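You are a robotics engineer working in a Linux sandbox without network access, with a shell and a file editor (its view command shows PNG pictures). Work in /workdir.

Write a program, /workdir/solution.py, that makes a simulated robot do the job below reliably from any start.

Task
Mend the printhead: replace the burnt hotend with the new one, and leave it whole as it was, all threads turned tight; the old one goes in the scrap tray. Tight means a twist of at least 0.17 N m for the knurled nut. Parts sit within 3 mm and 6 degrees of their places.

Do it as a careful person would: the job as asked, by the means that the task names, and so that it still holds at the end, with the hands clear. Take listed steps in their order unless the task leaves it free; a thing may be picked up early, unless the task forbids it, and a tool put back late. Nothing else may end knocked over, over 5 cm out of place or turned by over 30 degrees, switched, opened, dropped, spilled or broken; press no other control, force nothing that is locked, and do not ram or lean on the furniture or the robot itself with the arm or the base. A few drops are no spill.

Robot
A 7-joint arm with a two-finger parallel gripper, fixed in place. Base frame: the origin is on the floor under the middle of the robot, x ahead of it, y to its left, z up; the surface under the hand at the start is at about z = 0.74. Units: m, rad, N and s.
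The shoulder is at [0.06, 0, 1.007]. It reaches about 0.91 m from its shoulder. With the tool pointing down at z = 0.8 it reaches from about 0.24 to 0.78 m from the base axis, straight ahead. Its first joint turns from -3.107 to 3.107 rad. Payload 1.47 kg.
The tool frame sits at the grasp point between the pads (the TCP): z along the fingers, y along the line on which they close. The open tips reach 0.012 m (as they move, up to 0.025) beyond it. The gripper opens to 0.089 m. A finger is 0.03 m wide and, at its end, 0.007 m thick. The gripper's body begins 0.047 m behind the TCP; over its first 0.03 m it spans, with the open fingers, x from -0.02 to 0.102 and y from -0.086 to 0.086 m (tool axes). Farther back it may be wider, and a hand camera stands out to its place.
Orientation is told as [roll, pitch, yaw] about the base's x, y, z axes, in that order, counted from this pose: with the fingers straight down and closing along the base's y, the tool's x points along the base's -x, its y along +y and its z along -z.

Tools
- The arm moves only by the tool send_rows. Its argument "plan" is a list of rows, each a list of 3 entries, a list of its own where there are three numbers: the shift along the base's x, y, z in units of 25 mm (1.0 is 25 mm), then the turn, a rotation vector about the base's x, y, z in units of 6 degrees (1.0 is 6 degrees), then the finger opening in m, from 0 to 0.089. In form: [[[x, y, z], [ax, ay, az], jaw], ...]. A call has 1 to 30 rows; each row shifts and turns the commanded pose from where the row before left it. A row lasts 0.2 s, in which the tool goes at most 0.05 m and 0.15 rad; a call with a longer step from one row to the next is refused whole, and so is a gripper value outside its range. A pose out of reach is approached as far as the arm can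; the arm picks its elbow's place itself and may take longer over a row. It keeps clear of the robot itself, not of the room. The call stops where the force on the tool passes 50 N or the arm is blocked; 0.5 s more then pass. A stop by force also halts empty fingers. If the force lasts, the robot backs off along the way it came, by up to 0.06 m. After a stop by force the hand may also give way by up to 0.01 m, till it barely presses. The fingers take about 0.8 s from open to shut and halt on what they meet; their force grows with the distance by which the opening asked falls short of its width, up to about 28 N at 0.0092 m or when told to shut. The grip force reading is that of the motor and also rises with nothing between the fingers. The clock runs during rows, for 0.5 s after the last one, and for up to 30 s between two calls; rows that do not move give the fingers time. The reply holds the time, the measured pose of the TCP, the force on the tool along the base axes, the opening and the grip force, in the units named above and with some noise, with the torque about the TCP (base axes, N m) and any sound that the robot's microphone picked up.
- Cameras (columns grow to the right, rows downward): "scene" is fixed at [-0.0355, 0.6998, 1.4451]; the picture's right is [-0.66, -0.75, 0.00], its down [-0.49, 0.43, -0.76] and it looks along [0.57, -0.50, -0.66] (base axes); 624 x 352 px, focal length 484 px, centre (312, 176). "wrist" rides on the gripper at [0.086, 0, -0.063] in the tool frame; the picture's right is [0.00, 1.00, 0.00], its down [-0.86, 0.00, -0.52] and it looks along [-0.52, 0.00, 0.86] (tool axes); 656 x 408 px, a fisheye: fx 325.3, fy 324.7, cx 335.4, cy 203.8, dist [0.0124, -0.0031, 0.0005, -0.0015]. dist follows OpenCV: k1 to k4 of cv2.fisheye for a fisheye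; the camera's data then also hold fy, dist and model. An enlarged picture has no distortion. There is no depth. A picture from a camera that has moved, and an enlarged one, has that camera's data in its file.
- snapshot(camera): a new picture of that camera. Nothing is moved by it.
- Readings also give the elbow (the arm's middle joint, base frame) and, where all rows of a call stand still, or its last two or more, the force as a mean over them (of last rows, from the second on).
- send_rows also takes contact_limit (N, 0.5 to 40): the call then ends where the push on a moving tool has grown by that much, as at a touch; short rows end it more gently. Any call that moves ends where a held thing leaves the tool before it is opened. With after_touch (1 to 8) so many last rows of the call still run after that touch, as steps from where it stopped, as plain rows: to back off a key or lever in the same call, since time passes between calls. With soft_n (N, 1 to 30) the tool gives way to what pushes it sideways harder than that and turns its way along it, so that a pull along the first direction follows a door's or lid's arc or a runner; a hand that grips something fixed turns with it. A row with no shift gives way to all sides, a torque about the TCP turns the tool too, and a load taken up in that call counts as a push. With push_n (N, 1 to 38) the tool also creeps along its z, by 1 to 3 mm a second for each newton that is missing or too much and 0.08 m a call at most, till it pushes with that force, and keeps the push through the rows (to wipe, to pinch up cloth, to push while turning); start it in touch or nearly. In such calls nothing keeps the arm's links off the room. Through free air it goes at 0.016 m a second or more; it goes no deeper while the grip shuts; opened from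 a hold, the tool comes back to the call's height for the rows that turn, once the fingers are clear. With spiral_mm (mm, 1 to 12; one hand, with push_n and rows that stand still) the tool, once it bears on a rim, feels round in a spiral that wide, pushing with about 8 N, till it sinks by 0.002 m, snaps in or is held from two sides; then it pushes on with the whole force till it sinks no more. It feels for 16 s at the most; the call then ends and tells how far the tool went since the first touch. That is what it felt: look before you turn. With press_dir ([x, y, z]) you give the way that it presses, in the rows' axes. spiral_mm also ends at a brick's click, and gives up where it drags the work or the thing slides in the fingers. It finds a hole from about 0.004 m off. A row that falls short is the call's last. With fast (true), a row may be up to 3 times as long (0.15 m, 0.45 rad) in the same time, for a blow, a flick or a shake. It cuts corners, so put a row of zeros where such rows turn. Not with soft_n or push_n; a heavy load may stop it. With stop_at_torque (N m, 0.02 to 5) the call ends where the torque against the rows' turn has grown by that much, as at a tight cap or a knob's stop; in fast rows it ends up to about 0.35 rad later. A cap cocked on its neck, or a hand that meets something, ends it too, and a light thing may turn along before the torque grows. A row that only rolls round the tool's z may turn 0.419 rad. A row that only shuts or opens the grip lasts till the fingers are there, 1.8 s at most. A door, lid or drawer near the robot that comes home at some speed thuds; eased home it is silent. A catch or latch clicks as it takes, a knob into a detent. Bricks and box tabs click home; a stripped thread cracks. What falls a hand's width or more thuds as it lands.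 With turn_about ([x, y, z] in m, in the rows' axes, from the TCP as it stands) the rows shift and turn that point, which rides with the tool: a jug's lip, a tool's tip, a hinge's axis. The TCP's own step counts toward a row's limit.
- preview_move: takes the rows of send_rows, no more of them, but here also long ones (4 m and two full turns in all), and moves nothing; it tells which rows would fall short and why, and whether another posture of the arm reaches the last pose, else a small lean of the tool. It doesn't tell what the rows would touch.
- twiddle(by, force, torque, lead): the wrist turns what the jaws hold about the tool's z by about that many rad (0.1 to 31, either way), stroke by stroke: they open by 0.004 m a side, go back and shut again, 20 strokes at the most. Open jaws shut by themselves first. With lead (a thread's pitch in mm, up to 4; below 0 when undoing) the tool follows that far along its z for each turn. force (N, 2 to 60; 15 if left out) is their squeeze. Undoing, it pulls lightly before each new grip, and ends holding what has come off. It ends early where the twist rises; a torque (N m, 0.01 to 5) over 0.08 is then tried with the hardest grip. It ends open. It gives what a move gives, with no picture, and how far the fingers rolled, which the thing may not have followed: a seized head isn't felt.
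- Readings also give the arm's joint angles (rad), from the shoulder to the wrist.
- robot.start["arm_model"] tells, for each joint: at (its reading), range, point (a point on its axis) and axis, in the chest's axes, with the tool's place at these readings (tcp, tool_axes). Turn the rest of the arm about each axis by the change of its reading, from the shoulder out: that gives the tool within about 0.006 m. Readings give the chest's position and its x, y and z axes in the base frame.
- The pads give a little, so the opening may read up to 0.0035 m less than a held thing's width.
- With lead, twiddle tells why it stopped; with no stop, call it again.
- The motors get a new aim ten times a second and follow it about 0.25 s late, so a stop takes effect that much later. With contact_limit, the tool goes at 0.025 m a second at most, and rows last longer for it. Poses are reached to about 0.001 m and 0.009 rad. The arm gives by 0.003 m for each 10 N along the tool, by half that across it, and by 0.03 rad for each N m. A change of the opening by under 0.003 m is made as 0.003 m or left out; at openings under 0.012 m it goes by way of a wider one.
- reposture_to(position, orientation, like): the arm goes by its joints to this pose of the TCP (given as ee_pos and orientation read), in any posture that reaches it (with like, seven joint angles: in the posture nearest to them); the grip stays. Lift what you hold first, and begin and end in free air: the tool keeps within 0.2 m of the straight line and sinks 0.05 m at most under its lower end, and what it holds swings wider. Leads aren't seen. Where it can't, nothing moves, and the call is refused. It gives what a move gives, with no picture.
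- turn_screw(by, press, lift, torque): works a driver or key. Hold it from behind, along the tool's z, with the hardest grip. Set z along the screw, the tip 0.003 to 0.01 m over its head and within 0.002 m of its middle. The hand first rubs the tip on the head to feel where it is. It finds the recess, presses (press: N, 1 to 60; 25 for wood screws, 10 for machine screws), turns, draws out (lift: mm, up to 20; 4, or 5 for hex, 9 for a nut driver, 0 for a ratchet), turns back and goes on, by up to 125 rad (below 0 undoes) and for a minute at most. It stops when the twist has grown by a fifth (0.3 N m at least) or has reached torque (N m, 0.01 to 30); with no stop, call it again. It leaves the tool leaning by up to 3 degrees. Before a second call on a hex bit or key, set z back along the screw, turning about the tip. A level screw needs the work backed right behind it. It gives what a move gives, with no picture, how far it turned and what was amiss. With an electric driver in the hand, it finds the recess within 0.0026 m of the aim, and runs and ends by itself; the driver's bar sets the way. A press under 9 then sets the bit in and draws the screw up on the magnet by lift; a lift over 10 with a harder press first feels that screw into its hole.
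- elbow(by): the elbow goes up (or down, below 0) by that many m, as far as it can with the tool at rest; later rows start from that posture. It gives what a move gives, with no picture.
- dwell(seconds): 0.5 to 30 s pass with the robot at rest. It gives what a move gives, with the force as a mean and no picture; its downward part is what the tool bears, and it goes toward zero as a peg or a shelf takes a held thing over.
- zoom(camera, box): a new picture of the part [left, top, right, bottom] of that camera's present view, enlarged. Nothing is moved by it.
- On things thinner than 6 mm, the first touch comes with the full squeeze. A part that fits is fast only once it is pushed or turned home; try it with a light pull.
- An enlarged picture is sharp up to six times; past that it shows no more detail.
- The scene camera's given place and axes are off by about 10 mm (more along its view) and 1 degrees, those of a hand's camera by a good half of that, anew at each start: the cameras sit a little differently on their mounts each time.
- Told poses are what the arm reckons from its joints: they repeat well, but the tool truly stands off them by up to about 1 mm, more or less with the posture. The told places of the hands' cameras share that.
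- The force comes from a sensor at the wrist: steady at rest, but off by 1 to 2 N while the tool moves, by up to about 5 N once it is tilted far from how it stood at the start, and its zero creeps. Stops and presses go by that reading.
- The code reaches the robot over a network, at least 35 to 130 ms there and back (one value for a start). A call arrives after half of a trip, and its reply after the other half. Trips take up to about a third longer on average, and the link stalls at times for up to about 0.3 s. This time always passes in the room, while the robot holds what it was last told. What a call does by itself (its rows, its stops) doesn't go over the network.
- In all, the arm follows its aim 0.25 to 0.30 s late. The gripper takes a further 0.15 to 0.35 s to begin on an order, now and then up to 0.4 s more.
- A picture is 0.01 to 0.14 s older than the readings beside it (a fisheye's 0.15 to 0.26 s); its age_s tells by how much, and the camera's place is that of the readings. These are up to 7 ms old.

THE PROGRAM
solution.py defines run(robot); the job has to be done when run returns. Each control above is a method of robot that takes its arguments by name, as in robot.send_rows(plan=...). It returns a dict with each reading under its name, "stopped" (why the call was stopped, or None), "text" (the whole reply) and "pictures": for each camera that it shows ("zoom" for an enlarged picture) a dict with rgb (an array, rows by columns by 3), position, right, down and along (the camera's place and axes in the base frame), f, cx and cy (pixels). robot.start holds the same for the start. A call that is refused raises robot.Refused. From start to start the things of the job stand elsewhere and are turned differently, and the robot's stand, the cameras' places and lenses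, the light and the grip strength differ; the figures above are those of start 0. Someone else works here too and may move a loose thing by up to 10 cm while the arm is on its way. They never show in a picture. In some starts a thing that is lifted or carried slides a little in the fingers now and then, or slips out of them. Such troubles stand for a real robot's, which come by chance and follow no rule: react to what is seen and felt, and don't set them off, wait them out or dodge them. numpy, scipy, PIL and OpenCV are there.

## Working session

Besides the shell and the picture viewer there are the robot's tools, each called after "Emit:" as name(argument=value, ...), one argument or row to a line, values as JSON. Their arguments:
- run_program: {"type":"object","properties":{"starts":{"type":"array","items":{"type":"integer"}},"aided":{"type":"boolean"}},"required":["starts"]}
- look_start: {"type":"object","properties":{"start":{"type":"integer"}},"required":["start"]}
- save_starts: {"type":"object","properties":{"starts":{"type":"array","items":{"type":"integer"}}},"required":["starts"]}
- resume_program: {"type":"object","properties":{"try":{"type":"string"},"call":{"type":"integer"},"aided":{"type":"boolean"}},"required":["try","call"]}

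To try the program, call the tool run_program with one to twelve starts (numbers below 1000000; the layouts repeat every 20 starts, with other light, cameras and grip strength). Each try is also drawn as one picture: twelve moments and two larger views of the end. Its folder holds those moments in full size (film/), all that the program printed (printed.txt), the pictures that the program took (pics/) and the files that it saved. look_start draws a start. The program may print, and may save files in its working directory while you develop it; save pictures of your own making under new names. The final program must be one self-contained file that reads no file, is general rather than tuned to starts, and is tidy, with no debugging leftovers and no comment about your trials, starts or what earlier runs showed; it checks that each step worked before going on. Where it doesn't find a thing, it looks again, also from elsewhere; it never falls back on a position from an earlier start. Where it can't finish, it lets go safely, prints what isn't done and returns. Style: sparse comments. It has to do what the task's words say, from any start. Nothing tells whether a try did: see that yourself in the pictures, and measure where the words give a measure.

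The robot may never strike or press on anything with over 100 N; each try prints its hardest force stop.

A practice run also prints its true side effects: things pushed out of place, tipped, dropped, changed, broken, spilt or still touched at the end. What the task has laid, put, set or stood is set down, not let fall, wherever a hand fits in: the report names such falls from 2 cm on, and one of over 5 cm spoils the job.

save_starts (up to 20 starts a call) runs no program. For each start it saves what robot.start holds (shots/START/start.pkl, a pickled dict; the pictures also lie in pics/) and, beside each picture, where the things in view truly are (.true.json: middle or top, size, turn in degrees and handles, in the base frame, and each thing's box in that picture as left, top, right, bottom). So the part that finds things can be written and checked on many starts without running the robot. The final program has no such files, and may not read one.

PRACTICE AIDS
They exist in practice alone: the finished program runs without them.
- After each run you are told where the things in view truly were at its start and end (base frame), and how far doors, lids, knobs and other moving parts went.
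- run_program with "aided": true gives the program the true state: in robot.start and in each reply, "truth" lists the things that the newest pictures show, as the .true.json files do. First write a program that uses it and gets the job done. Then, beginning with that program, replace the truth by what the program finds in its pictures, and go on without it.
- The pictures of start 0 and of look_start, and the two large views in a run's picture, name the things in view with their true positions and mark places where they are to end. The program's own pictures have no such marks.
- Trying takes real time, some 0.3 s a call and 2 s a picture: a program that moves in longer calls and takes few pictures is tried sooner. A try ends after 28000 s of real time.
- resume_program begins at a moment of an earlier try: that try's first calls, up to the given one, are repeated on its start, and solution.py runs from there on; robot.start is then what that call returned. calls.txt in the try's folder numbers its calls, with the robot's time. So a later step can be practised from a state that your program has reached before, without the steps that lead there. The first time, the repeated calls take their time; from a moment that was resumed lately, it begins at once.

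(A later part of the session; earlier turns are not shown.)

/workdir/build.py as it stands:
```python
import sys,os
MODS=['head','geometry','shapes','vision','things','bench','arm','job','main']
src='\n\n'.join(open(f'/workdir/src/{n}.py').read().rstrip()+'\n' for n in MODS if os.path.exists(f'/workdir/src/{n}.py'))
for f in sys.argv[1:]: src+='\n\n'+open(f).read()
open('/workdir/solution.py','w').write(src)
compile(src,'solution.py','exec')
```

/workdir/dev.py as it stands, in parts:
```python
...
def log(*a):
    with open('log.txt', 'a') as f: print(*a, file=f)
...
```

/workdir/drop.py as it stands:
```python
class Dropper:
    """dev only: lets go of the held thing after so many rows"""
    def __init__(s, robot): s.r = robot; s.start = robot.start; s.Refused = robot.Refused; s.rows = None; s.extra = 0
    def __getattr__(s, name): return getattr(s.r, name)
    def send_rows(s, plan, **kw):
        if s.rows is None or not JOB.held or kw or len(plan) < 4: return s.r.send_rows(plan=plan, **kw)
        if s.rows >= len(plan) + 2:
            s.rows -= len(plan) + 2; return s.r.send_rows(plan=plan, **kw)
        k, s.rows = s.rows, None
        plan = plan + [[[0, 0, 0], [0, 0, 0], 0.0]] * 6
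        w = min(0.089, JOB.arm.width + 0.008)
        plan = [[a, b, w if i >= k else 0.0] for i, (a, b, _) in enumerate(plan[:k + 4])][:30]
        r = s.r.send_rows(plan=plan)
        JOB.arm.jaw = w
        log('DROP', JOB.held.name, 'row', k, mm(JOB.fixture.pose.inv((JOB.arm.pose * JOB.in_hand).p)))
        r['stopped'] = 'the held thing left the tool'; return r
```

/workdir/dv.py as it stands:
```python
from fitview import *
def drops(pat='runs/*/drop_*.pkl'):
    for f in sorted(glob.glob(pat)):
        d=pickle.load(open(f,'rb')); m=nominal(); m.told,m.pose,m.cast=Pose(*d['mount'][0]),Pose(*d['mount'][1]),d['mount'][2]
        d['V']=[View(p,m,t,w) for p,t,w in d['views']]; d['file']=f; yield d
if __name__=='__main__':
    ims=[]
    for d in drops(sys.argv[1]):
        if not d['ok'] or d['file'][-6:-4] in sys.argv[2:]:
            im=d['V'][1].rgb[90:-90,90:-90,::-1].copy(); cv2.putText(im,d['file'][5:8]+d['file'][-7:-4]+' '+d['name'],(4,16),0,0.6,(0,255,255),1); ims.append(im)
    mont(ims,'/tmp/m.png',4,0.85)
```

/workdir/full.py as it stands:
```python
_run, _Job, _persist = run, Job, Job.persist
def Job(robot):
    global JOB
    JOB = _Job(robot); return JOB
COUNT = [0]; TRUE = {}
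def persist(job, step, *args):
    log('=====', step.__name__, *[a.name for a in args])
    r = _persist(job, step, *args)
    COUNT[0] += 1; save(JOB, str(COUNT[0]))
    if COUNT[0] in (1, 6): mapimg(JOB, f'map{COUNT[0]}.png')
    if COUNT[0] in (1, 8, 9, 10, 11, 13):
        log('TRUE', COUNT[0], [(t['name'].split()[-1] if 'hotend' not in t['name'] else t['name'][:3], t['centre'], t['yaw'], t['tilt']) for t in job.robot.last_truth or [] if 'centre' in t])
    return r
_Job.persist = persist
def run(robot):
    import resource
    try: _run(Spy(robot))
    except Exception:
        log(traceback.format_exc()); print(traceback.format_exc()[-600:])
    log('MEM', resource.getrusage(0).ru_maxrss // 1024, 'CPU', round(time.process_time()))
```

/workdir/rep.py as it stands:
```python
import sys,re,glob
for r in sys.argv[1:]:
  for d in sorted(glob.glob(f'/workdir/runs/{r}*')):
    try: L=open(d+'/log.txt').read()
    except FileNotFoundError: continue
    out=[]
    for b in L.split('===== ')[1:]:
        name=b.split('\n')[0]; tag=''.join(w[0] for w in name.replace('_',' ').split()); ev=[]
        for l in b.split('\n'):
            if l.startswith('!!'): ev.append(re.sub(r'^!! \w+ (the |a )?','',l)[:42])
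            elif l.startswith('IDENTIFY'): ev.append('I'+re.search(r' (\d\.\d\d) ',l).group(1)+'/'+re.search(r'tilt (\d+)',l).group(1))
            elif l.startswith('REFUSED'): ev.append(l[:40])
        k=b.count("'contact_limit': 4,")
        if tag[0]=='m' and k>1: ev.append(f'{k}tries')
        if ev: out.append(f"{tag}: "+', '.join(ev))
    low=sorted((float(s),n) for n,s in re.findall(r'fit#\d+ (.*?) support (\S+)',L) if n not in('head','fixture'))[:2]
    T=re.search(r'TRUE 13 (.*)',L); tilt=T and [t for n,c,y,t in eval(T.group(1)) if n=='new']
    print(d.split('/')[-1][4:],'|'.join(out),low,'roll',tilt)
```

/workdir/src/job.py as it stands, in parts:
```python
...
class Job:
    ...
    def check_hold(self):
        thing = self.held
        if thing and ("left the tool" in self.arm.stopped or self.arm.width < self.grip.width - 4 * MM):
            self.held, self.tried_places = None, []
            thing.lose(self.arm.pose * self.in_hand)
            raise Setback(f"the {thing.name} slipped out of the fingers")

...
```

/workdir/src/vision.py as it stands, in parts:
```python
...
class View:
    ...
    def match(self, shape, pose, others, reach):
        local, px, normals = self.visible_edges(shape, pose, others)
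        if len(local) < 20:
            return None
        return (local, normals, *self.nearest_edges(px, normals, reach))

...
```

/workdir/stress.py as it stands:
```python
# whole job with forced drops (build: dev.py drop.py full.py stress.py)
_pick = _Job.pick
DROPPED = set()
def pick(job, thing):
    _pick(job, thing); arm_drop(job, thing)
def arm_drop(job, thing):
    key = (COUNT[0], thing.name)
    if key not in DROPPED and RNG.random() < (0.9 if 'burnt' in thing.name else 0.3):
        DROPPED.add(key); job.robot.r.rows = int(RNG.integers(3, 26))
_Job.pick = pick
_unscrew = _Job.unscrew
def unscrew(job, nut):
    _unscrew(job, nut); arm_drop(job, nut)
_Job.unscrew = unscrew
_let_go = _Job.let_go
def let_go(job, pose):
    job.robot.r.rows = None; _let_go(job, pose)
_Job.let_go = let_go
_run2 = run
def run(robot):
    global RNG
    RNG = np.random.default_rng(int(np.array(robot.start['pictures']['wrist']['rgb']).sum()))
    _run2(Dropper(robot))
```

View /tmp/a.png

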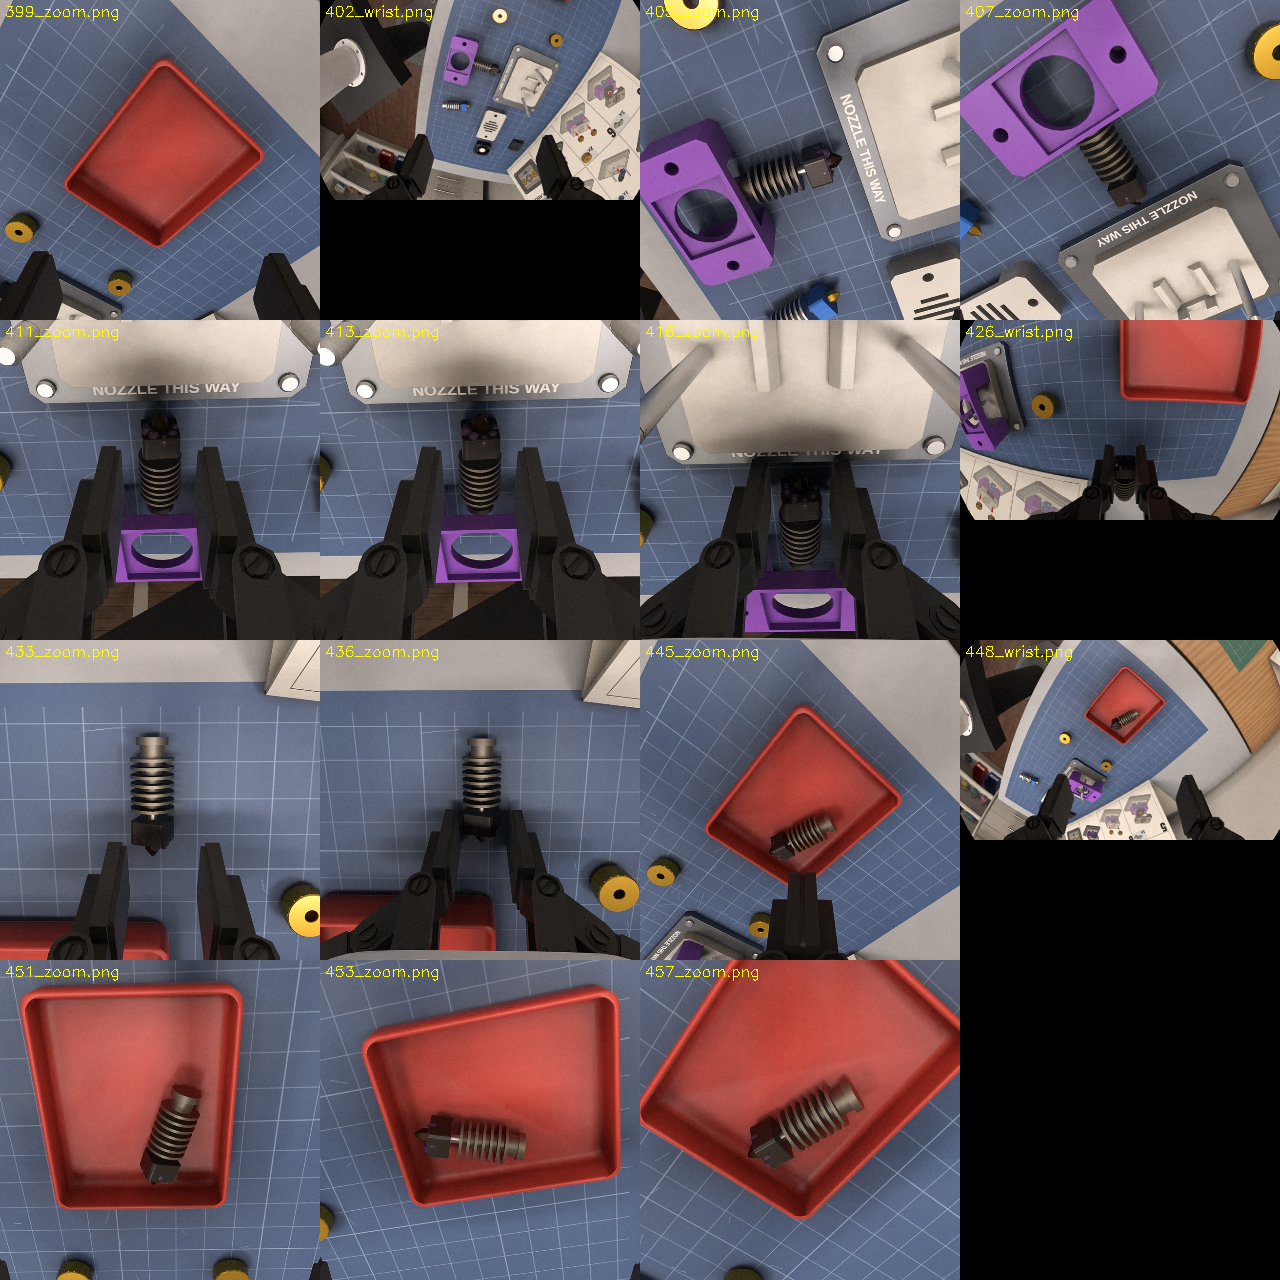

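```bash
cd /workdir && sed -i "s/(0.9 if 'burnt' in thing.name else 0.3)/0.35/" stress.py && python3 build.py dev.py drop.py full.py stress.py && rm -rf runs/02* runs/03*
```

```text
(no output)
```

Emit:
run_program(
  starts=[134,135,136,137,138,139,140,141,142],
  aided=true,
)

```text
start 134: the program ran to its end; ended at 1220 s after 793 calls; force stops 0; side effects: none; picture: runs/054_start134/film.png
truly, at the start (base frame, m): new hotend middle [0.374, 0.16, 0.751], turned -177.0 degrees; purple clamp middle [0.465, 0.27, 0.774], turned -90.0 degrees; black fan middle [0.465, 0.27, 0.793], turned -90.0 degrees; grey fan cover middle [0.465, 0.27, 0.798], turned -90.0 degrees; knurled nut middle [0.465, 0.303, 0.813], turned -90.0 degrees; knurled nut middle [0.465, 0.237, 0.813], turned -90.0 degrees; burnt hotend middle [0.458, 0.27, 0.769], turned -90.0 degrees; scrap tray top [0.409, 0.51, 0.744], turned -98.0 degrees; leaflet middle [0.672, 0.211, 0.873], turned -89.0 degrees
truly, at the end (base frame, m): new hotend middle [0.458, 0.27, 0.769], turned -90.0 degrees; purple clamp middle [0.465, 0.269, 0.774], turned -89.0 degrees; black fan middle [0.465, 0.269, 0.793], turned 1.0 degrees; grey fan cover middle [0.466, 0.27, 0.798], turned -90.0 degrees; knurled nut middle [0.465, 0.303, 0.813], turned -157.0 degrees; knurled nut middle [0.465, 0.237, 0.813], turned -152.0 degrees; burnt hotend middle [0.414, 0.511, 0.755], turned -23.0 degrees; scrap tray top [0.409, 0.51, 0.744], turned -98.0 degrees; leaflet middle [0.672, 0.211, 0.873], turned -89.0 degrees; scrap tray middle [0.409, 0.51, 0.753], turned -98.0 degrees
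The hotend is replaced and both nuts are tight.

start 135: the program ran to its end; ended at 1124 s after 751 calls; force stops 0; side effects: none; picture: runs/054_start135/film.png
truly, at the start (base frame, m): new hotend middle [0.556, -0.091, 0.751], turned -39.0 degrees; purple clamp middle [0.465, 0.17, 0.774], turned -90.0 degrees; black fan middle [0.465, 0.17, 0.793], turned -90.0 degrees; grey fan cover middle [0.465, 0.17, 0.798], turned -90.0 degrees; knurled nut middle [0.465, 0.203, 0.813], turned -90.0 degrees; knurled nut middle [0.465, 0.137, 0.813], turned -90.0 degrees; burnt hotend middle [0.458, 0.17, 0.769], turned -90.0 degrees; scrap tray top [0.388, 0.381, 0.744], turned -82.0 degrees
truly, at the end (base frame, m): new hotend middle [0.458, 0.17, 0.769], turned -90.0 degrees; purple clamp middle [0.465, 0.169, 0.774], turned -90.0 degrees; black fan middle [0.466, 0.169, 0.793], turned -91.0 degrees; grey fan cover middle [0.465, 0.169, 0.798], turned -89.0 degrees; knurled nut middle [0.465, 0.203, 0.813], turned -144.0 degrees; knurled nut middle [0.465, 0.137, 0.813], turned -143.0 degrees; burnt hotend middle [0.392, 0.38, 0.755], turned -7.0 degrees; scrap tray top [0.388, 0.381, 0.744], turned -82.0 degrees; leaflet middle [0.672, 0.183, 0.873], turned -89.0 degrees; scrap tray middle [0.388, 0.381, 0.753], turned -82.0 degrees
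The hotend is replaced and both nuts are tight.

start 136: the program ran to its end; ended at 2488 s after 1052 calls; force stops 0; side effects: ph burnt on the floor; ph burnt was dropped, not set down; picture: runs/054_start136/film.png
truly, at the start (base frame, m): new hotend middle [0.158, 0.462, 0.751], turned -91.0 degrees; purple clamp middle [0.244, 0.555, 0.774], turned -45.0 degrees; grey fan cover middle [0.244, 0.555, 0.798], turned -45.0 degrees; knurled nut middle [0.221, 0.578, 0.813], turned -45.0 degrees; knurled nut middle [0.267, 0.532, 0.813], turned -45.0 degrees; burnt hotend middle [0.239, 0.55, 0.769], turned -45.0 degrees; scrap tray top [0.108, 0.644, 0.744], turned -73.0 degrees
truly, at the end (base frame, m): new hotend middle [0.111, 0.646, 0.755], turned 2.0 degrees; purple clamp middle [0.448, 0.393, 0.756], turned -45.0 degrees; black fan middle [0.215, 0.668, 0.747], turned -45.0 degrees; grey fan cover middle [0.346, 0.404, 0.748], turned -45.0 degrees; knurled nut middle [0.369, 0.504, 0.747], turned -81.0 degrees; knurled nut middle [0.28, 0.448, 0.747], turned -74.0 degrees; scrap tray top [0.108, 0.644, 0.744], turned -73.0 degrees; scrap tray middle [0.108, 0.644, 0.753], turned -73.0 degrees; leaflet middle [0.382, 0.719, 0.873], turned -45.0 degrees
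Stopped: the fingers had no room at the new hotend. Not done: fit the new hotend; fit the clamp; fit the fan; fit the fan cover; screw the right nut on tight; screw the left nut on tight.

start 137: the program ran to its end; ended at 1383 s after 824 calls; force stops 0; side effects: none; picture: runs/054_start137/film.png
truly, at the start (base frame, m): new hotend middle [0.397, 0.086, 0.751], turned -123.0 degrees; purple clamp middle [0.515, 0.12, 0.774], turned -90.0 degrees; black fan middle [0.515, 0.12, 0.793], turned -90.0 degrees; grey fan cover middle [0.515, 0.12, 0.798], turned -90.0 degrees; knurled nut middle [0.515, 0.153, 0.813], turned -90.0 degrees; knurled nut middle [0.515, 0.087, 0.813], turned -90.0 degrees; burnt hotend middle [0.508, 0.12, 0.769], turned -90.0 degrees; scrap tray top [0.582, 0.378, 0.744], turned -103.0 degrees; leaflet middle [0.701, 0.0, 0.873], turned -78.0 degrees
truly, at the end (base frame, m): new hotend middle [0.508, 0.119, 0.769], turned -88.0 degrees; purple clamp middle [0.516, 0.119, 0.774], turned -90.0 degrees; black fan middle [0.516, 0.12, 0.793], turned -90.0 degrees; grey fan cover middle [0.515, 0.12, 0.798], turned -90.0 degrees; knurled nut middle [0.515, 0.153, 0.813], turned 177.0 degrees; knurled nut middle [0.515, 0.087, 0.813], turned -136.0 degrees; burnt hotend middle [0.603, 0.346, 0.755], turned 152.0 degrees; scrap tray top [0.581, 0.378, 0.744], turned -103.0 degrees; leaflet middle [0.701, 0.0, 0.873], turned -78.0 degrees; scrap tray middle [0.581, 0.378, 0.753], turned -103.0 degrees
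The hotend is replaced and both nuts are tight.

start 138: the program ran to its end; ended at 2232 s after 1046 calls; force stops 0; side effects: none; picture: runs/054_start138/film.png
truly, at the start (base frame, m): new hotend middle [0.623, 0.131, 0.751], turned -78.0 degrees; purple clamp middle [0.597, 0.272, 0.774], turned -45.0 degrees; black fan middle [0.597, 0.272, 0.793], turned -45.0 degrees; grey fan cover middle [0.597, 0.272, 0.798], turned -45.0 degrees; knurled nut middle [0.574, 0.296, 0.813], turned -45.0 degrees; knurled nut middle [0.621, 0.249, 0.813], turned -45.0 degrees; burnt hotend middle [0.592, 0.267, 0.769], turned -45.0 degrees; scrap tray top [0.393, 0.401, 0.744], turned -48.0 degrees; orange filament spool middle [0.173, 0.598, 0.816], turned -40.0 degrees; scrap tray middle [0.393, 0.401, 0.753], turned -48.0 degrees; blue rail middle [0.059, 0.613, 0.758], turned -47.0 degrees
truly, at the end (base frame, m): new hotend middle [0.592, 0.268, 0.769], turned -45.0 degrees; purple clamp middle [0.598, 0.272, 0.774], turned -45.0 degrees; grey fan cover middle [0.598, 0.272, 0.798], turned -45.0 degrees; knurled nut middle [0.711, 0.245, 0.747], turned -40.0 degrees; burnt hotend middle [0.396, 0.403, 0.755], turned 28.0 degrees; scrap tray top [0.393, 0.401, 0.744], turned -48.0 degrees; leaflet middle [0.754, 0.44, 0.873], turned -44.0 degrees; scrap tray middle [0.393, 0.401, 0.753], turned -48.0 degrees
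Stopped: the right nut was not found. Not done: screw the right nut on tight; screw the left nut on tight.

start 139: the program ran to its end; ended at 1574 s after 938 calls; force stops 0; side effects: none; picture: runs/054_start139/film.png
truly, at the start (base frame, m): new hotend middle [0.723, -0.216, 0.751], turned 95.0 degrees; purple clamp middle [0.665, 0.02, 0.774], turned -90.0 degrees; black fan middle [0.665, 0.02, 0.793], turned -90.0 degrees; grey fan cover middle [0.665, 0.02, 0.798], turned -90.0 degrees; knurled nut middle [0.665, 0.053, 0.813], turned -90.0 degrees; knurled nut middle [0.665, -0.013, 0.813], turned -90.0 degrees; burnt hotend middle [0.658, 0.02, 0.769], turned -90.0 degrees; scrap tray top [0.702, 0.256, 0.744], turned -74.0 degrees
truly, at the end (base frame, m): new hotend middle [0.657, 0.019, 0.769], turned -90.0 degrees; purple clamp middle [0.664, 0.019, 0.774], turned -90.0 degrees; black fan middle [0.664, 0.02, 0.793], turned -90.0 degrees; grey fan cover middle [0.665, 0.02, 0.798], turned -90.0 degrees; knurled nut middle [0.665, 0.053, 0.813], turned -114.0 degrees; knurled nut middle [0.665, -0.013, 0.813], turned -127.0 degrees; burnt hotend middle [0.705, 0.257, 0.755], turned 1.0 degrees; scrap tray top [0.702, 0.256, 0.744], turned -74.0 degrees; leaflet middle [0.882, 0.016, 0.873], turned -89.0 degrees; scrap tray middle [0.702, 0.256, 0.753], turned -74.0 degrees
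The hotend is replaced and both nuts are tight.

start 140: the program ran to its end; ended at 3729 s after 1179 calls; force stops 0; side effects: none; picture: runs/054_start140/film.png
truly, at the start (base frame, m): new hotend middle [0.482, 0.379, 0.751], turned 98.0 degrees; purple clamp middle [0.465, 0.27, 0.774], turned -90.0 degrees; black fan middle [0.465, 0.27, 0.793], turned -90.0 degrees; grey fan cover middle [0.465, 0.27, 0.798], turned -90.0 degrees; knurled nut middle [0.465, 0.303, 0.813], turned -90.0 degrees; knurled nut middle [0.465, 0.237, 0.813], turned -90.0 degrees; burnt hotend middle [0.458, 0.27, 0.769], turned -90.0 degrees; scrap tray top [0.453, 0.48, 0.744], turned -84.0 degrees; scrap tray middle [0.453, 0.48, 0.753], turned -84.0 degrees
truly, at the end (base frame, m): new hotend middle [0.458, 0.27, 0.769], turned -90.0 degrees; purple clamp middle [0.458, 0.273, 0.828], turned -99.0 degrees; black fan middle [0.43, 0.116, 0.747], turned -90.0 degrees; grey fan cover middle [0.366, 0.37, 0.748], turned -90.0 degrees; knurled nut middle [0.406, 0.17, 0.747], turned -136.0 degrees; knurled nut middle [0.519, 0.169, 0.747], turned -129.0 degrees; burnt hotend middle [0.45, 0.481, 0.755], turned -9.0 degrees; scrap tray top [0.453, 0.48, 0.744], turned -84.0 degrees; leaflet middle [0.691, 0.235, 0.873], turned -88.0 degrees; scrap tray middle [0.453, 0.48, 0.753], turned -84.0 degrees
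Stopped: the clamp was not found. Not done: fit the clamp; fit the fan; fit the fan cover; screw the right nut on tight; screw the left nut on tight.

start 141: the program ran to its end; ended at 1264 s after 831 calls; force stops 0; side effects: none; picture: runs/054_start141/film.png
truly, at the start (base frame, m): new hotend middle [0.426, 0.347, 0.751], turned -118.0 degrees; purple clamp middle [0.315, 0.484, 0.774], turned -45.0 degrees; black fan middle [0.315, 0.484, 0.793], turned -45.0 degrees; grey fan cover middle [0.315, 0.484, 0.798], turned -45.0 degrees; knurled nut middle [0.291, 0.508, 0.813], turned -45.0 degrees; knurled nut middle [0.338, 0.461, 0.813], turned -45.0 degrees; burnt hotend middle [0.309, 0.479, 0.769], turned -45.0 degrees; scrap tray top [0.201, 0.624, 0.744], turned -18.0 degrees; leaflet middle [0.471, 0.66, 0.873], turned -46.0 degrees; scrap tray middle [0.201, 0.624, 0.753], turned -18.0 degrees
truly, at the end (base frame, m): new hotend middle [0.31, 0.479, 0.769], turned -43.0 degrees; purple clamp middle [0.315, 0.485, 0.774], turned -45.0 degrees; black fan middle [0.315, 0.485, 0.793], turned -45.0 degrees; grey fan cover middle [0.315, 0.484, 0.798], turned -45.0 degrees; knurled nut middle [0.291, 0.508, 0.813], turned -90.0 degrees; knurled nut middle [0.338, 0.461, 0.813], turned -80.0 degrees; burnt hotend middle [0.202, 0.628, 0.755], turned 57.0 degrees; scrap tray top [0.201, 0.624, 0.744], turned -18.0 degrees; scrap tray middle [0.201, 0.624, 0.753], turned -18.0 degrees; leaflet middle [0.471, 0.66, 0.873], turned -46.0 degrees
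The hotend is replaced and both nuts are tight.

start 142: the program ran to its end; ended at 1184 s after 820 calls; force stops 0; side effects: none; picture: runs/054_start142/film.png
truly, at the start (base frame, m): new hotend middle [0.365, 0.189, 0.751], turned -139.0 degrees; purple clamp middle [0.465, 0.22, 0.774], turned -90.0 degrees; black fan middle [0.465, 0.22, 0.793], turned -90.0 degrees; grey fan cover middle [0.465, 0.22, 0.798], turned -90.0 degrees; knurled nut middle [0.465, 0.253, 0.813], turned -90.0 degrees; knurled nut middle [0.465, 0.187, 0.813], turned -90.0 degrees; burnt hotend middle [0.458, 0.22, 0.769], turned -90.0 degrees; scrap tray top [0.412, 0.419, 0.744], turned -115.0 degrees; leaflet middle [0.69, 0.23, 0.873], turned -87.0 degrees; scrap tray middle [0.412, 0.419, 0.753], turned -115.0 degrees
truly, at the end (base frame, m): new hotend middle [0.457, 0.219, 0.769], turned -90.0 degrees; purple clamp middle [0.466, 0.219, 0.774], turned -90.0 degrees; black fan middle [0.466, 0.219, 0.793], turned -90.0 degrees; grey fan cover middle [0.465, 0.22, 0.798], turned -90.0 degrees; knurled nut middle [0.465, 0.253, 0.813], turned -150.0 degrees; knurled nut middle [0.465, 0.187, 0.813], turned -141.0 degrees; burnt hotend middle [0.409, 0.423, 0.755], turned -40.0 degrees; scrap tray top [0.412, 0.419, 0.744], turned -115.0 degrees; leaflet middle [0.69, 0.23, 0.873], turned -87.0 degrees; scrap tray middle [0.412, 0.419, 0.753], turned -115.0 degrees
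The hotend is replaced and both nuts are tight.
```

```bash
cd /workdir; python3 rep.py 054 | sed 's/ slipped out of the fingers/ SLIP/g; s/I0.00\/0, /0 /g' | cut -c1-420; for s in 136 138 140; do echo == $s; grep "DROP" runs/054_start$s/log.txt; done; grep "IDENT\|!!\|=====" runs/054_start136/log.txt | sed -n 9,36p | cut -c1-150
```

```text
start134 tof: fan SLIP, I0.96/180, I0.63/178, I0.90/180, REFUSED reposture_to it found no way the|mc: 3tries|mfc: 2tries [(0.54, 'fan'), (0.8, 'fan')] roll [1]
start135 mnh: I0.88/1|mc: I0.97/0, 3tries|sorn: right nut SLIP, I0.91/3 [(0.44, 'clamp'), (0.47, 'new hotend')] roll [0]
start136 dbh: burnt hotend SLIP, 0 0 0 0 0 0 0 0 0 I0.44/0, 0 0 0 burnt hotend was not found, 0 0 0 0 0 0 0 0 0 0 0 0 burnt hotend was not found, 0 0 0 0 0 0 0 0 0 0 0 0 0 burnt hotend was not found, 0 0 0 0 0 0 0 0 0 0 0 0 I0.73/0|mnh: 0 0 0 0 0 0 0 0 0 0 0 0 new hotend was not found, 0 0 0 0 0 0 0 0 0 0 0 0 new hotend was not found, 0 0 0 0 0 0 0 0 0 0 I0.50/10, 0 new hotend was not found, 0 I0.51/9, 0 0 0 0 0 I0.5
start137 dbh: burnt hotend SLIP, I0.89/19|mfc: fan cover SLIP, I0.61/90, I0.63/75, I0.61/106, I0.66/4, I0.96/179, 2tries|soln: left nut SLIP, I0.82/180 [(0.6, 'scrap tray'), (0.6, 'scrap tray')] roll [4]
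start138 tof: fan SLIP, I0.85/0, I0.59/89, I0.52/180, I0.52/92, I0.92/0|mnh: 2tries|mc: 3tries|mfc: 2tries|sorn: right nut SLIP, I0.48/58, 0 0 I0.40/90, I0.50/114, 0 0 I0.48/83, I0.47/75, 0 I0.43/90, 0 right nut was not found, 0 I0.41/175, 0 I0.45/93, I0.50/90, I0.47/70, 0 I0.48/57, I0.41/67, 0 I0.47/73, I0.41/64, right nut was not found, I0.46/82, I0.35/0, I0.49/87, I0.50/82, 0 I0.49/71, 0 0 0 0 I0.46/90, I0.46/90, 
start139 tofc: fan cover SLIP, I0.93/0, fan cover SLIP, I0.95/0|toc: clamp SLIP, I0.94/7|mnh: 0 I0.89/0, new hotend SLIP, I0.91/14|mc: clamp SLIP, I0.97/179, 3tries|mfc: fan cover SLIP, I0.96/0, 2tries|sorn: right nut SLIP, I0.78/0|soln: left nut SLIP, I0.80/0 [(0.43, 'new hotend'), (0.7, 'fan')] roll [19]
start140 toc: clamp SLIP, I0.96/0|mnh: new hotend SLIP, 0 I0.89/42, new hotend was not gripped well, I0.89/42, new hotend was not gripped well, I0.89/41, new hotend could not be taken the right wa|mc: clamp SLIP, I0.52/86, 0 0 0 0 0 I0.44/90, 0 0 0 0 0 clamp was not found, 0 0 0 I0.45/70, 0 I0.51/73, 0 0 0 0 0 0 clamp was not found, 0 0 0 0 0 0 I0.56/76, 0 0 0 I0.36/90, 0 clamp was not found, 0 0 I0.52/86, 0 0 0 0 0 
start141 tof: fan SLIP, I0.96/0|mnh: 2tries|mc: 3tries|mfc: fan cover SLIP, I0.56/87, I0.57/105, I0.58/107, I0.90/90, 2tries [(0.8, 'right nut'), (0.8, 'right nut (held)')] roll [7]
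start142 torn: right nut SLIP, I0.82/0, right nut SLIP, I0.90/1, right nut SLIP, I0.93/1|mnh: new hotend SLIP, I0.94/15, 2tries|mc: 3tries|mfc: 2tries [(0.29, 'scrap tray'), (0.57, 'scrap tray')] roll [86]
== 136
DROP burnt hotend row 0 [0.7, -9.0, 95.3]
== 138
DROP fan row 14 [-0.3, -0.2, 85.5]
DROP right nut row 1 [-99.1, 12.0, 60.2]
== 140
DROP clamp row 6 [0.5, 0.3, 84.8]
DROP new hotend row 15 [-109.5, 16.9, 19.2]
DROP clamp row 16 [236.2, -3.2, 23.6]
IDENTIFY burnt hotend 0.00 fx [-64.0, -16.0, 14.0] yaw 44.8 tilt 0.0 truth ([-218.5, -406.9, -729.0], 86) err 743.0 17s
IDENTIFY burnt hotend 0.00 fx [170.0, 54.0, 8.0] yaw 44.8 tilt 0.0 truth ([-218.5, -406.9, -729.0], 86) err 737.0 19s
IDENTIFY burnt hotend 0.00 fx [170.0, 54.0, 8.0] yaw 44.8 tilt 0.0 truth ([-218.5, -406.9, -729.0], 86) err 737.0 14s
IDENTIFY burnt hotend 0.00 fx [0.0, 0.0, 24.2] yaw 44.8 tilt 0.0 truth ([-218.5, -406.9, -729.0], 86) err 753.2 11s
IDENTIFY burnt hotend 0.00 fx [250.0, 26.0, 36.0] yaw 44.8 tilt 0.0 truth ([-218.5, -406.9, -729.0], 86) err 765.0 9s
IDENTIFY burnt hotend 0.00 fx [-98.0, -26.0, 12.0] yaw 44.8 tilt 0.0 truth ([-218.5, -406.9, -729.0], 86) err 741.0 8s
IDENTIFY burnt hotend 0.00 fx [-200.0, 14.0, 33.5] yaw 44.8 tilt 0.0 truth ([-218.5, -406.9, -729.0], 86) err 762.5 7s
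IDENTIFY burnt hotend 0.00 fx [-226.0, -38.0, 12.0] yaw 44.8 tilt 0.0 truth ([-218.5, -406.9, -729.0], 86) err 741.0 15s
IDENTIFY burnt hotend 0.00 fx [-160.0, -86.0, 33.5] yaw 44.8 tilt 0.0 truth ([-218.5, -406.9, -729.0], 86) err 762.5 15s
IDENTIFY burnt hotend 0.44 fx [-104.3, -31.0, 11.0] yaw -28.8 tilt 0.0 truth ([-218.5, -406.9, -729.0], 86) err 740.0 24s
IDENTIFY burnt hotend 0.00 fx [-124.0, -92.0, 33.5] yaw 44.8 tilt 0.0 truth ([-218.5, -406.9, -729.0], 86) err 762.5 13s
IDENTIFY burnt hotend 0.00 fx [216.0, 36.0, 8.0] yaw 44.8 tilt 0.0 truth ([-218.5, -406.9, -729.0], 86) err 737.0 8s
IDENTIFY burnt hotend 0.00 fx [-36.0, 6.0, 24.2] yaw 44.8 tilt 0.0 truth ([-218.5, -406.9, -729.0], 86) err 753.2 16s
!! Setback the burnt hotend was not found
IDENTIFY burnt hotend 0.00 fx [-70.0, 20.0, 8.0] yaw 44.8 tilt 0.0 truth ([-218.5, -406.9, -729.0], 86) err 737.0 11s
IDENTIFY burnt hotend 0.00 fx [-30.0, -30.0, 24.2] yaw 44.8 tilt 0.0 truth ([-218.5, -406.9, -729.0], 86) err 753.2 7s
IDENTIFY burnt hotend 0.00 fx [-60.0, -52.0, 14.0] yaw 44.8 tilt 0.0 truth ([-218.5, -406.9, -729.0], 86) err 743.0 12s
IDENTIFY burnt hotend 0.00 fx [202.0, 70.0, 8.0] yaw 44.8 tilt 0.0 truth ([-218.5, -406.9, -729.0], 86) err 737.0 7s
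IDENTIFY burnt hotend 0.00 fx [-200.0, -62.0, 12.0] yaw 44.8 tilt 0.0 truth ([-218.5, -406.9, -729.0], 86) err 741.0 7s
IDENTIFY burnt hotend 0.00 fx [-108.0, 8.0, 8.0] yaw 44.8 tilt 0.0 truth ([-218.5, -406.9, -729.0], 86) err 737.0 7s
IDENTIFY burnt hotend 0.00 fx [80.0, -210.0, 8.0] yaw 44.8 tilt 0.0 truth ([-218.5, -406.9, -729.0], 86) err 737.0 12s
IDENTIFY burnt hotend 0.00 fx [-64.0, -16.0, 14.0] yaw 44.8 tilt 0.0 truth ([-218.5, -406.9, -729.0], 86) err 743.0 9s
IDENTIFY burnt hotend 0.00 fx [162.0, 50.0, 8.0] yaw 44.8 tilt 0.0 truth ([-218.5, -406.9, -729.0], 86) err 737.0 11s
IDENTIFY burnt hotend 0.00 fx [0.0, 0.0, 24.2] yaw 44.8 tilt 0.0 truth ([-218.5, -406.9, -729.0], 86) err 753.2 7s
IDENTIFY burnt hotend 0.00 fx [252.0, 34.0, 36.0] yaw 44.8 tilt 0.0 truth ([-218.5, -406.9, -729.0], 86) err 765.0 11s
IDENTIFY burnt hotend 0.00 fx [-98.0, -26.0, 12.0] yaw 44.8 tilt 0.0 truth ([-218.5, -406.9, -729.0], 86) err 741.0 8s
!! Setback the burnt hotend was not found
IDENTIFY burnt hotend 0.00 fx [232.0, 4.0, 8.0] yaw 44.8 tilt 0.0 truth ([-218.5, -406.9, -729.0], 86) err 737.0 9s
```

```bash
cd /workdir && grep "IDENT" runs/054_start138/log.txt | sed -n 6,14p | cut -c1-150; grep -A3 "DROP right" runs/054_start138/log.txt | cut -c1-200; cat > t34.py <<'E'
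from t19 import *
import collections
out=collections.defaultdict(list)
for r in sorted(glob.glob('runs/0[45]*_start*')):
    if not os.path.exists(r+'/log.txt'): continue
    L=[l for l in open(r+'/log.txt') if l.startswith('IDENTIFY')]
    for k,l in enumerate(L):
        import re
        m=re.match(r'IDENTIFY (.*) (\d\.\d\d) fx .* err (-?[\d.]+) ',l)
        if float(m[2])>.6 and os.path.exists(f'{r}/drop_{k:02d}.pkl'): out[m[1]].append((float(m[2]),float(m[3]),f'{r}/drop_{k:02d}.pkl'))
for n,v in out.items():
    print(n,'true',sorted(s for s,e,_ in v if 0<=e<3.5)[:9],len([1 for s,e,_ in v if 0<=e<3.5]),'false',sorted(s for s,e,_ in v if not 0<=e<3.5)[-6:])
pickle.dump(dict(out),open('/tmp/idents.pkl','wb'))
E
python3 t34.py; sed -n '/def share/,/def colour_score/p' src/vision.py; sed -n '/def colours/,/def [a-z_]*(self/p' src/vision.py; sed -n '/^def hotend_shape/,/^def /p' src/shapes.py
```

```text
IDENTIFY right nut 0.48 fx [-13.4, -1.0, 73.7] yaw -172.8 tilt 58.0 truth ([100.1, 59.5, 7.0], 0) err 119.0 7s
IDENTIFY right nut 0.00 fx [8.0, -4.0, 74.0] yaw 44.7 tilt 0.0 truth ([100.1, 59.5, 7.0], 0) err 110.1 11s
IDENTIFY right nut 0.00 fx [-2.0, 32.0, 24.2] yaw 44.7 tilt 0.0 truth ([100.1, 59.5, 7.0], 0) err 91.9 6s
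IDENTIFY right nut 0.40 fx [152.7, 55.1, 12.4] yaw -178.9 tilt 90.0 truth ([100.1, 59.5, 7.0], 0) err 44.7 7s
IDENTIFY right nut 0.50 fx [-2.7, 5.4, 84.3] yaw 7.3 tilt 114.6 truth ([100.1, 59.5, 7.0], 0) err 115.5 6s
IDENTIFY right nut 0.00 fx [-50.0, -20.0, 14.0] yaw 44.7 tilt 0.0 truth ([100.1, 59.5, 7.0], 0) err 162.6 13s
IDENTIFY right nut 0.00 fx [-2.0, -182.0, 8.0] yaw 44.7 tilt 0.0 truth ([100.1, 59.5, 7.0], 0) err 242.5 11s
IDENTIFY right nut 0.48 fx [-68.2, 32.5, 16.9] yaw -177.5 tilt 83.5 truth ([100.1, 59.5, 7.0], 0) err 133.8 11s
IDENTIFY right nut 0.47 fx [-69.7, -22.7, 14.4] yaw -167.6 tilt 75.6 truth ([100.1, 59.5, 7.0], 0) err 173.8 7s
DROP right nut row 1 [-99.1, 12.0, 60.2]
  525  {'n': 10, 'd': [85.0, -101.8, 24.0]} t833.1 [0.5833,0.2957,0.8532] [0.0,-0.002,-0.777] [0.0,0.5,-0.2] 0.0328 0.1 0.01 j3,7 0.421 -1.681 
!! Setback the right nut slipped out of the fingers
  526  {'n': 9, 'd': [0.0, 0.0, 82.8]} t835.6 [0.5835,0.295,0.9368] [0.001,-0.003,-0.777] [0.3,0.5,-0.1] 0.0328 0.1 0.02 j3,7 0.449 -1.71 
new hotend true [0.8, 0.83, 0.84, 0.84, 0.85, 0.86, 0.88, 0.88, 0.88] 23 false [0.64]
scrap tray true [0.73, 0.77, 0.87] 3 false [0.67]
fan cover true [0.8, 0.86, 0.89, 0.9, 0.9, 0.92, 0.93, 0.93, 0.93] 39 false [0.61, 0.61, 0.63, 0.66]
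clamp true [0.86, 0.92, 0.93, 0.93, 0.93, 0.94, 0.94, 0.94, 0.94] 20 false []
burnt hotend true [0.67, 0.72, 0.73, 0.76, 0.78, 0.82, 0.83, 0.83, 0.83] 46 false [0.61, 0.63, 0.65, 0.66, 0.73]
fan true [0.85, 0.9, 0.92, 0.93, 0.93, 0.94, 0.95, 0.95, 0.95] 16 false [0.64, 0.65, 0.65, 0.68, 0.69, 0.73]
right nut true [0.63, 0.78, 0.82, 0.85, 0.86, 0.86, 0.86, 0.87, 0.87] 22 false [0.66, 0.66, 0.68, 0.71, 0.76, 0.76]
left nut true [0.67, 0.74, 0.76, 0.79, 0.8, 0.8, 0.81, 0.82, 0.82] 20 false []
    def share(self, shape, pose, colour, shifts=UNMOVED):
        return self.sample(self.colours[colour], self.project(pose(shape.spots[colour]) + shifts[:, None])).mean(1)

    def colour_score(self, shape, pose, shifts=UNMOVED):
    def colours(self):
        cast = self.mount.cast if self.mount else None
        if cast is None:
            cast = self.mat_colour[:2] - MAT_CHROMA
        a, b, light = self.chroma[0] - float(cast[0]), self.chroma[1] - float(cast[1]), self.chroma[2]
        blue, red = rise(b - a, 0.72, 0.2), rise(a, 0.5, 0.2) * rise(b, -0.45, 0.2) * rise(-b, -0.3, 0.2)
        mat = rise(b - a, 0.25, 0.1) * (1 - blue) * rise(-np.abs(a + b - 0.06), -0.2, 0.1)
        dim = np.median(light[mat > 0.5]) if (mat > 0.5).mean() > 0.02 else 4.7
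        purple, brass = rise(np.minimum(a, b), 0.16, 0.16), rise(np.minimum(a + 0.3, -b), 0.3, 0.25)
        return {"mat": mat, "other": 1 - mat, "blue": blue, "red": red, "not red": 1 - red,
                "purple": purple, "brass": brass, "vivid": np.maximum(purple, brass),
                "pale": rise(-np.hypot(a, b), -0.2, 0.1) * rise(light, dim - 0.3, 0.4),
                "dark": rise(-light, 0.5 - dim, 0.5) * (1 - blue)}

    def project(self, pts, camera=None):
def hotend_shape(block, body):
    s = Shape()
    s.cylinder(3.9, -26, -22.1, axes=ALONG_Y, rims=False)
    s.solid(circle(1, n=4), -30.5, -26, ALONG_Y)
    s.prism(outline(17.7, 16.2), -22.1, -10.1, ALONG_Y)
    s.solid(circle(5.5, n=12), -5.2, 20.8, ALONG_Y)
    for y in -5.2 + FIN_PITCH * np.arange(7):
        s.cylinder(11, y, y + 1.55, axes=ALONG_Y)
    s.cylinder(6, 20.8, 27.1, axes=ALONG_Y, rims=False)
    s.cylinder(8, 27.1, 30.7, axes=ALONG_Y)
    s.spot(block, level(outline(8, 5, 0, 0, -16), 6))
    s.spot(body, [(x, y, 6) for x in (-2, 2) for y in (0, 8, 16, 24, 28)])
    s.spot("mat", level(np.r_[outline(48, 36), [(0, 46), (0, -46)]], -11))
    return s


def tray_shape():
```

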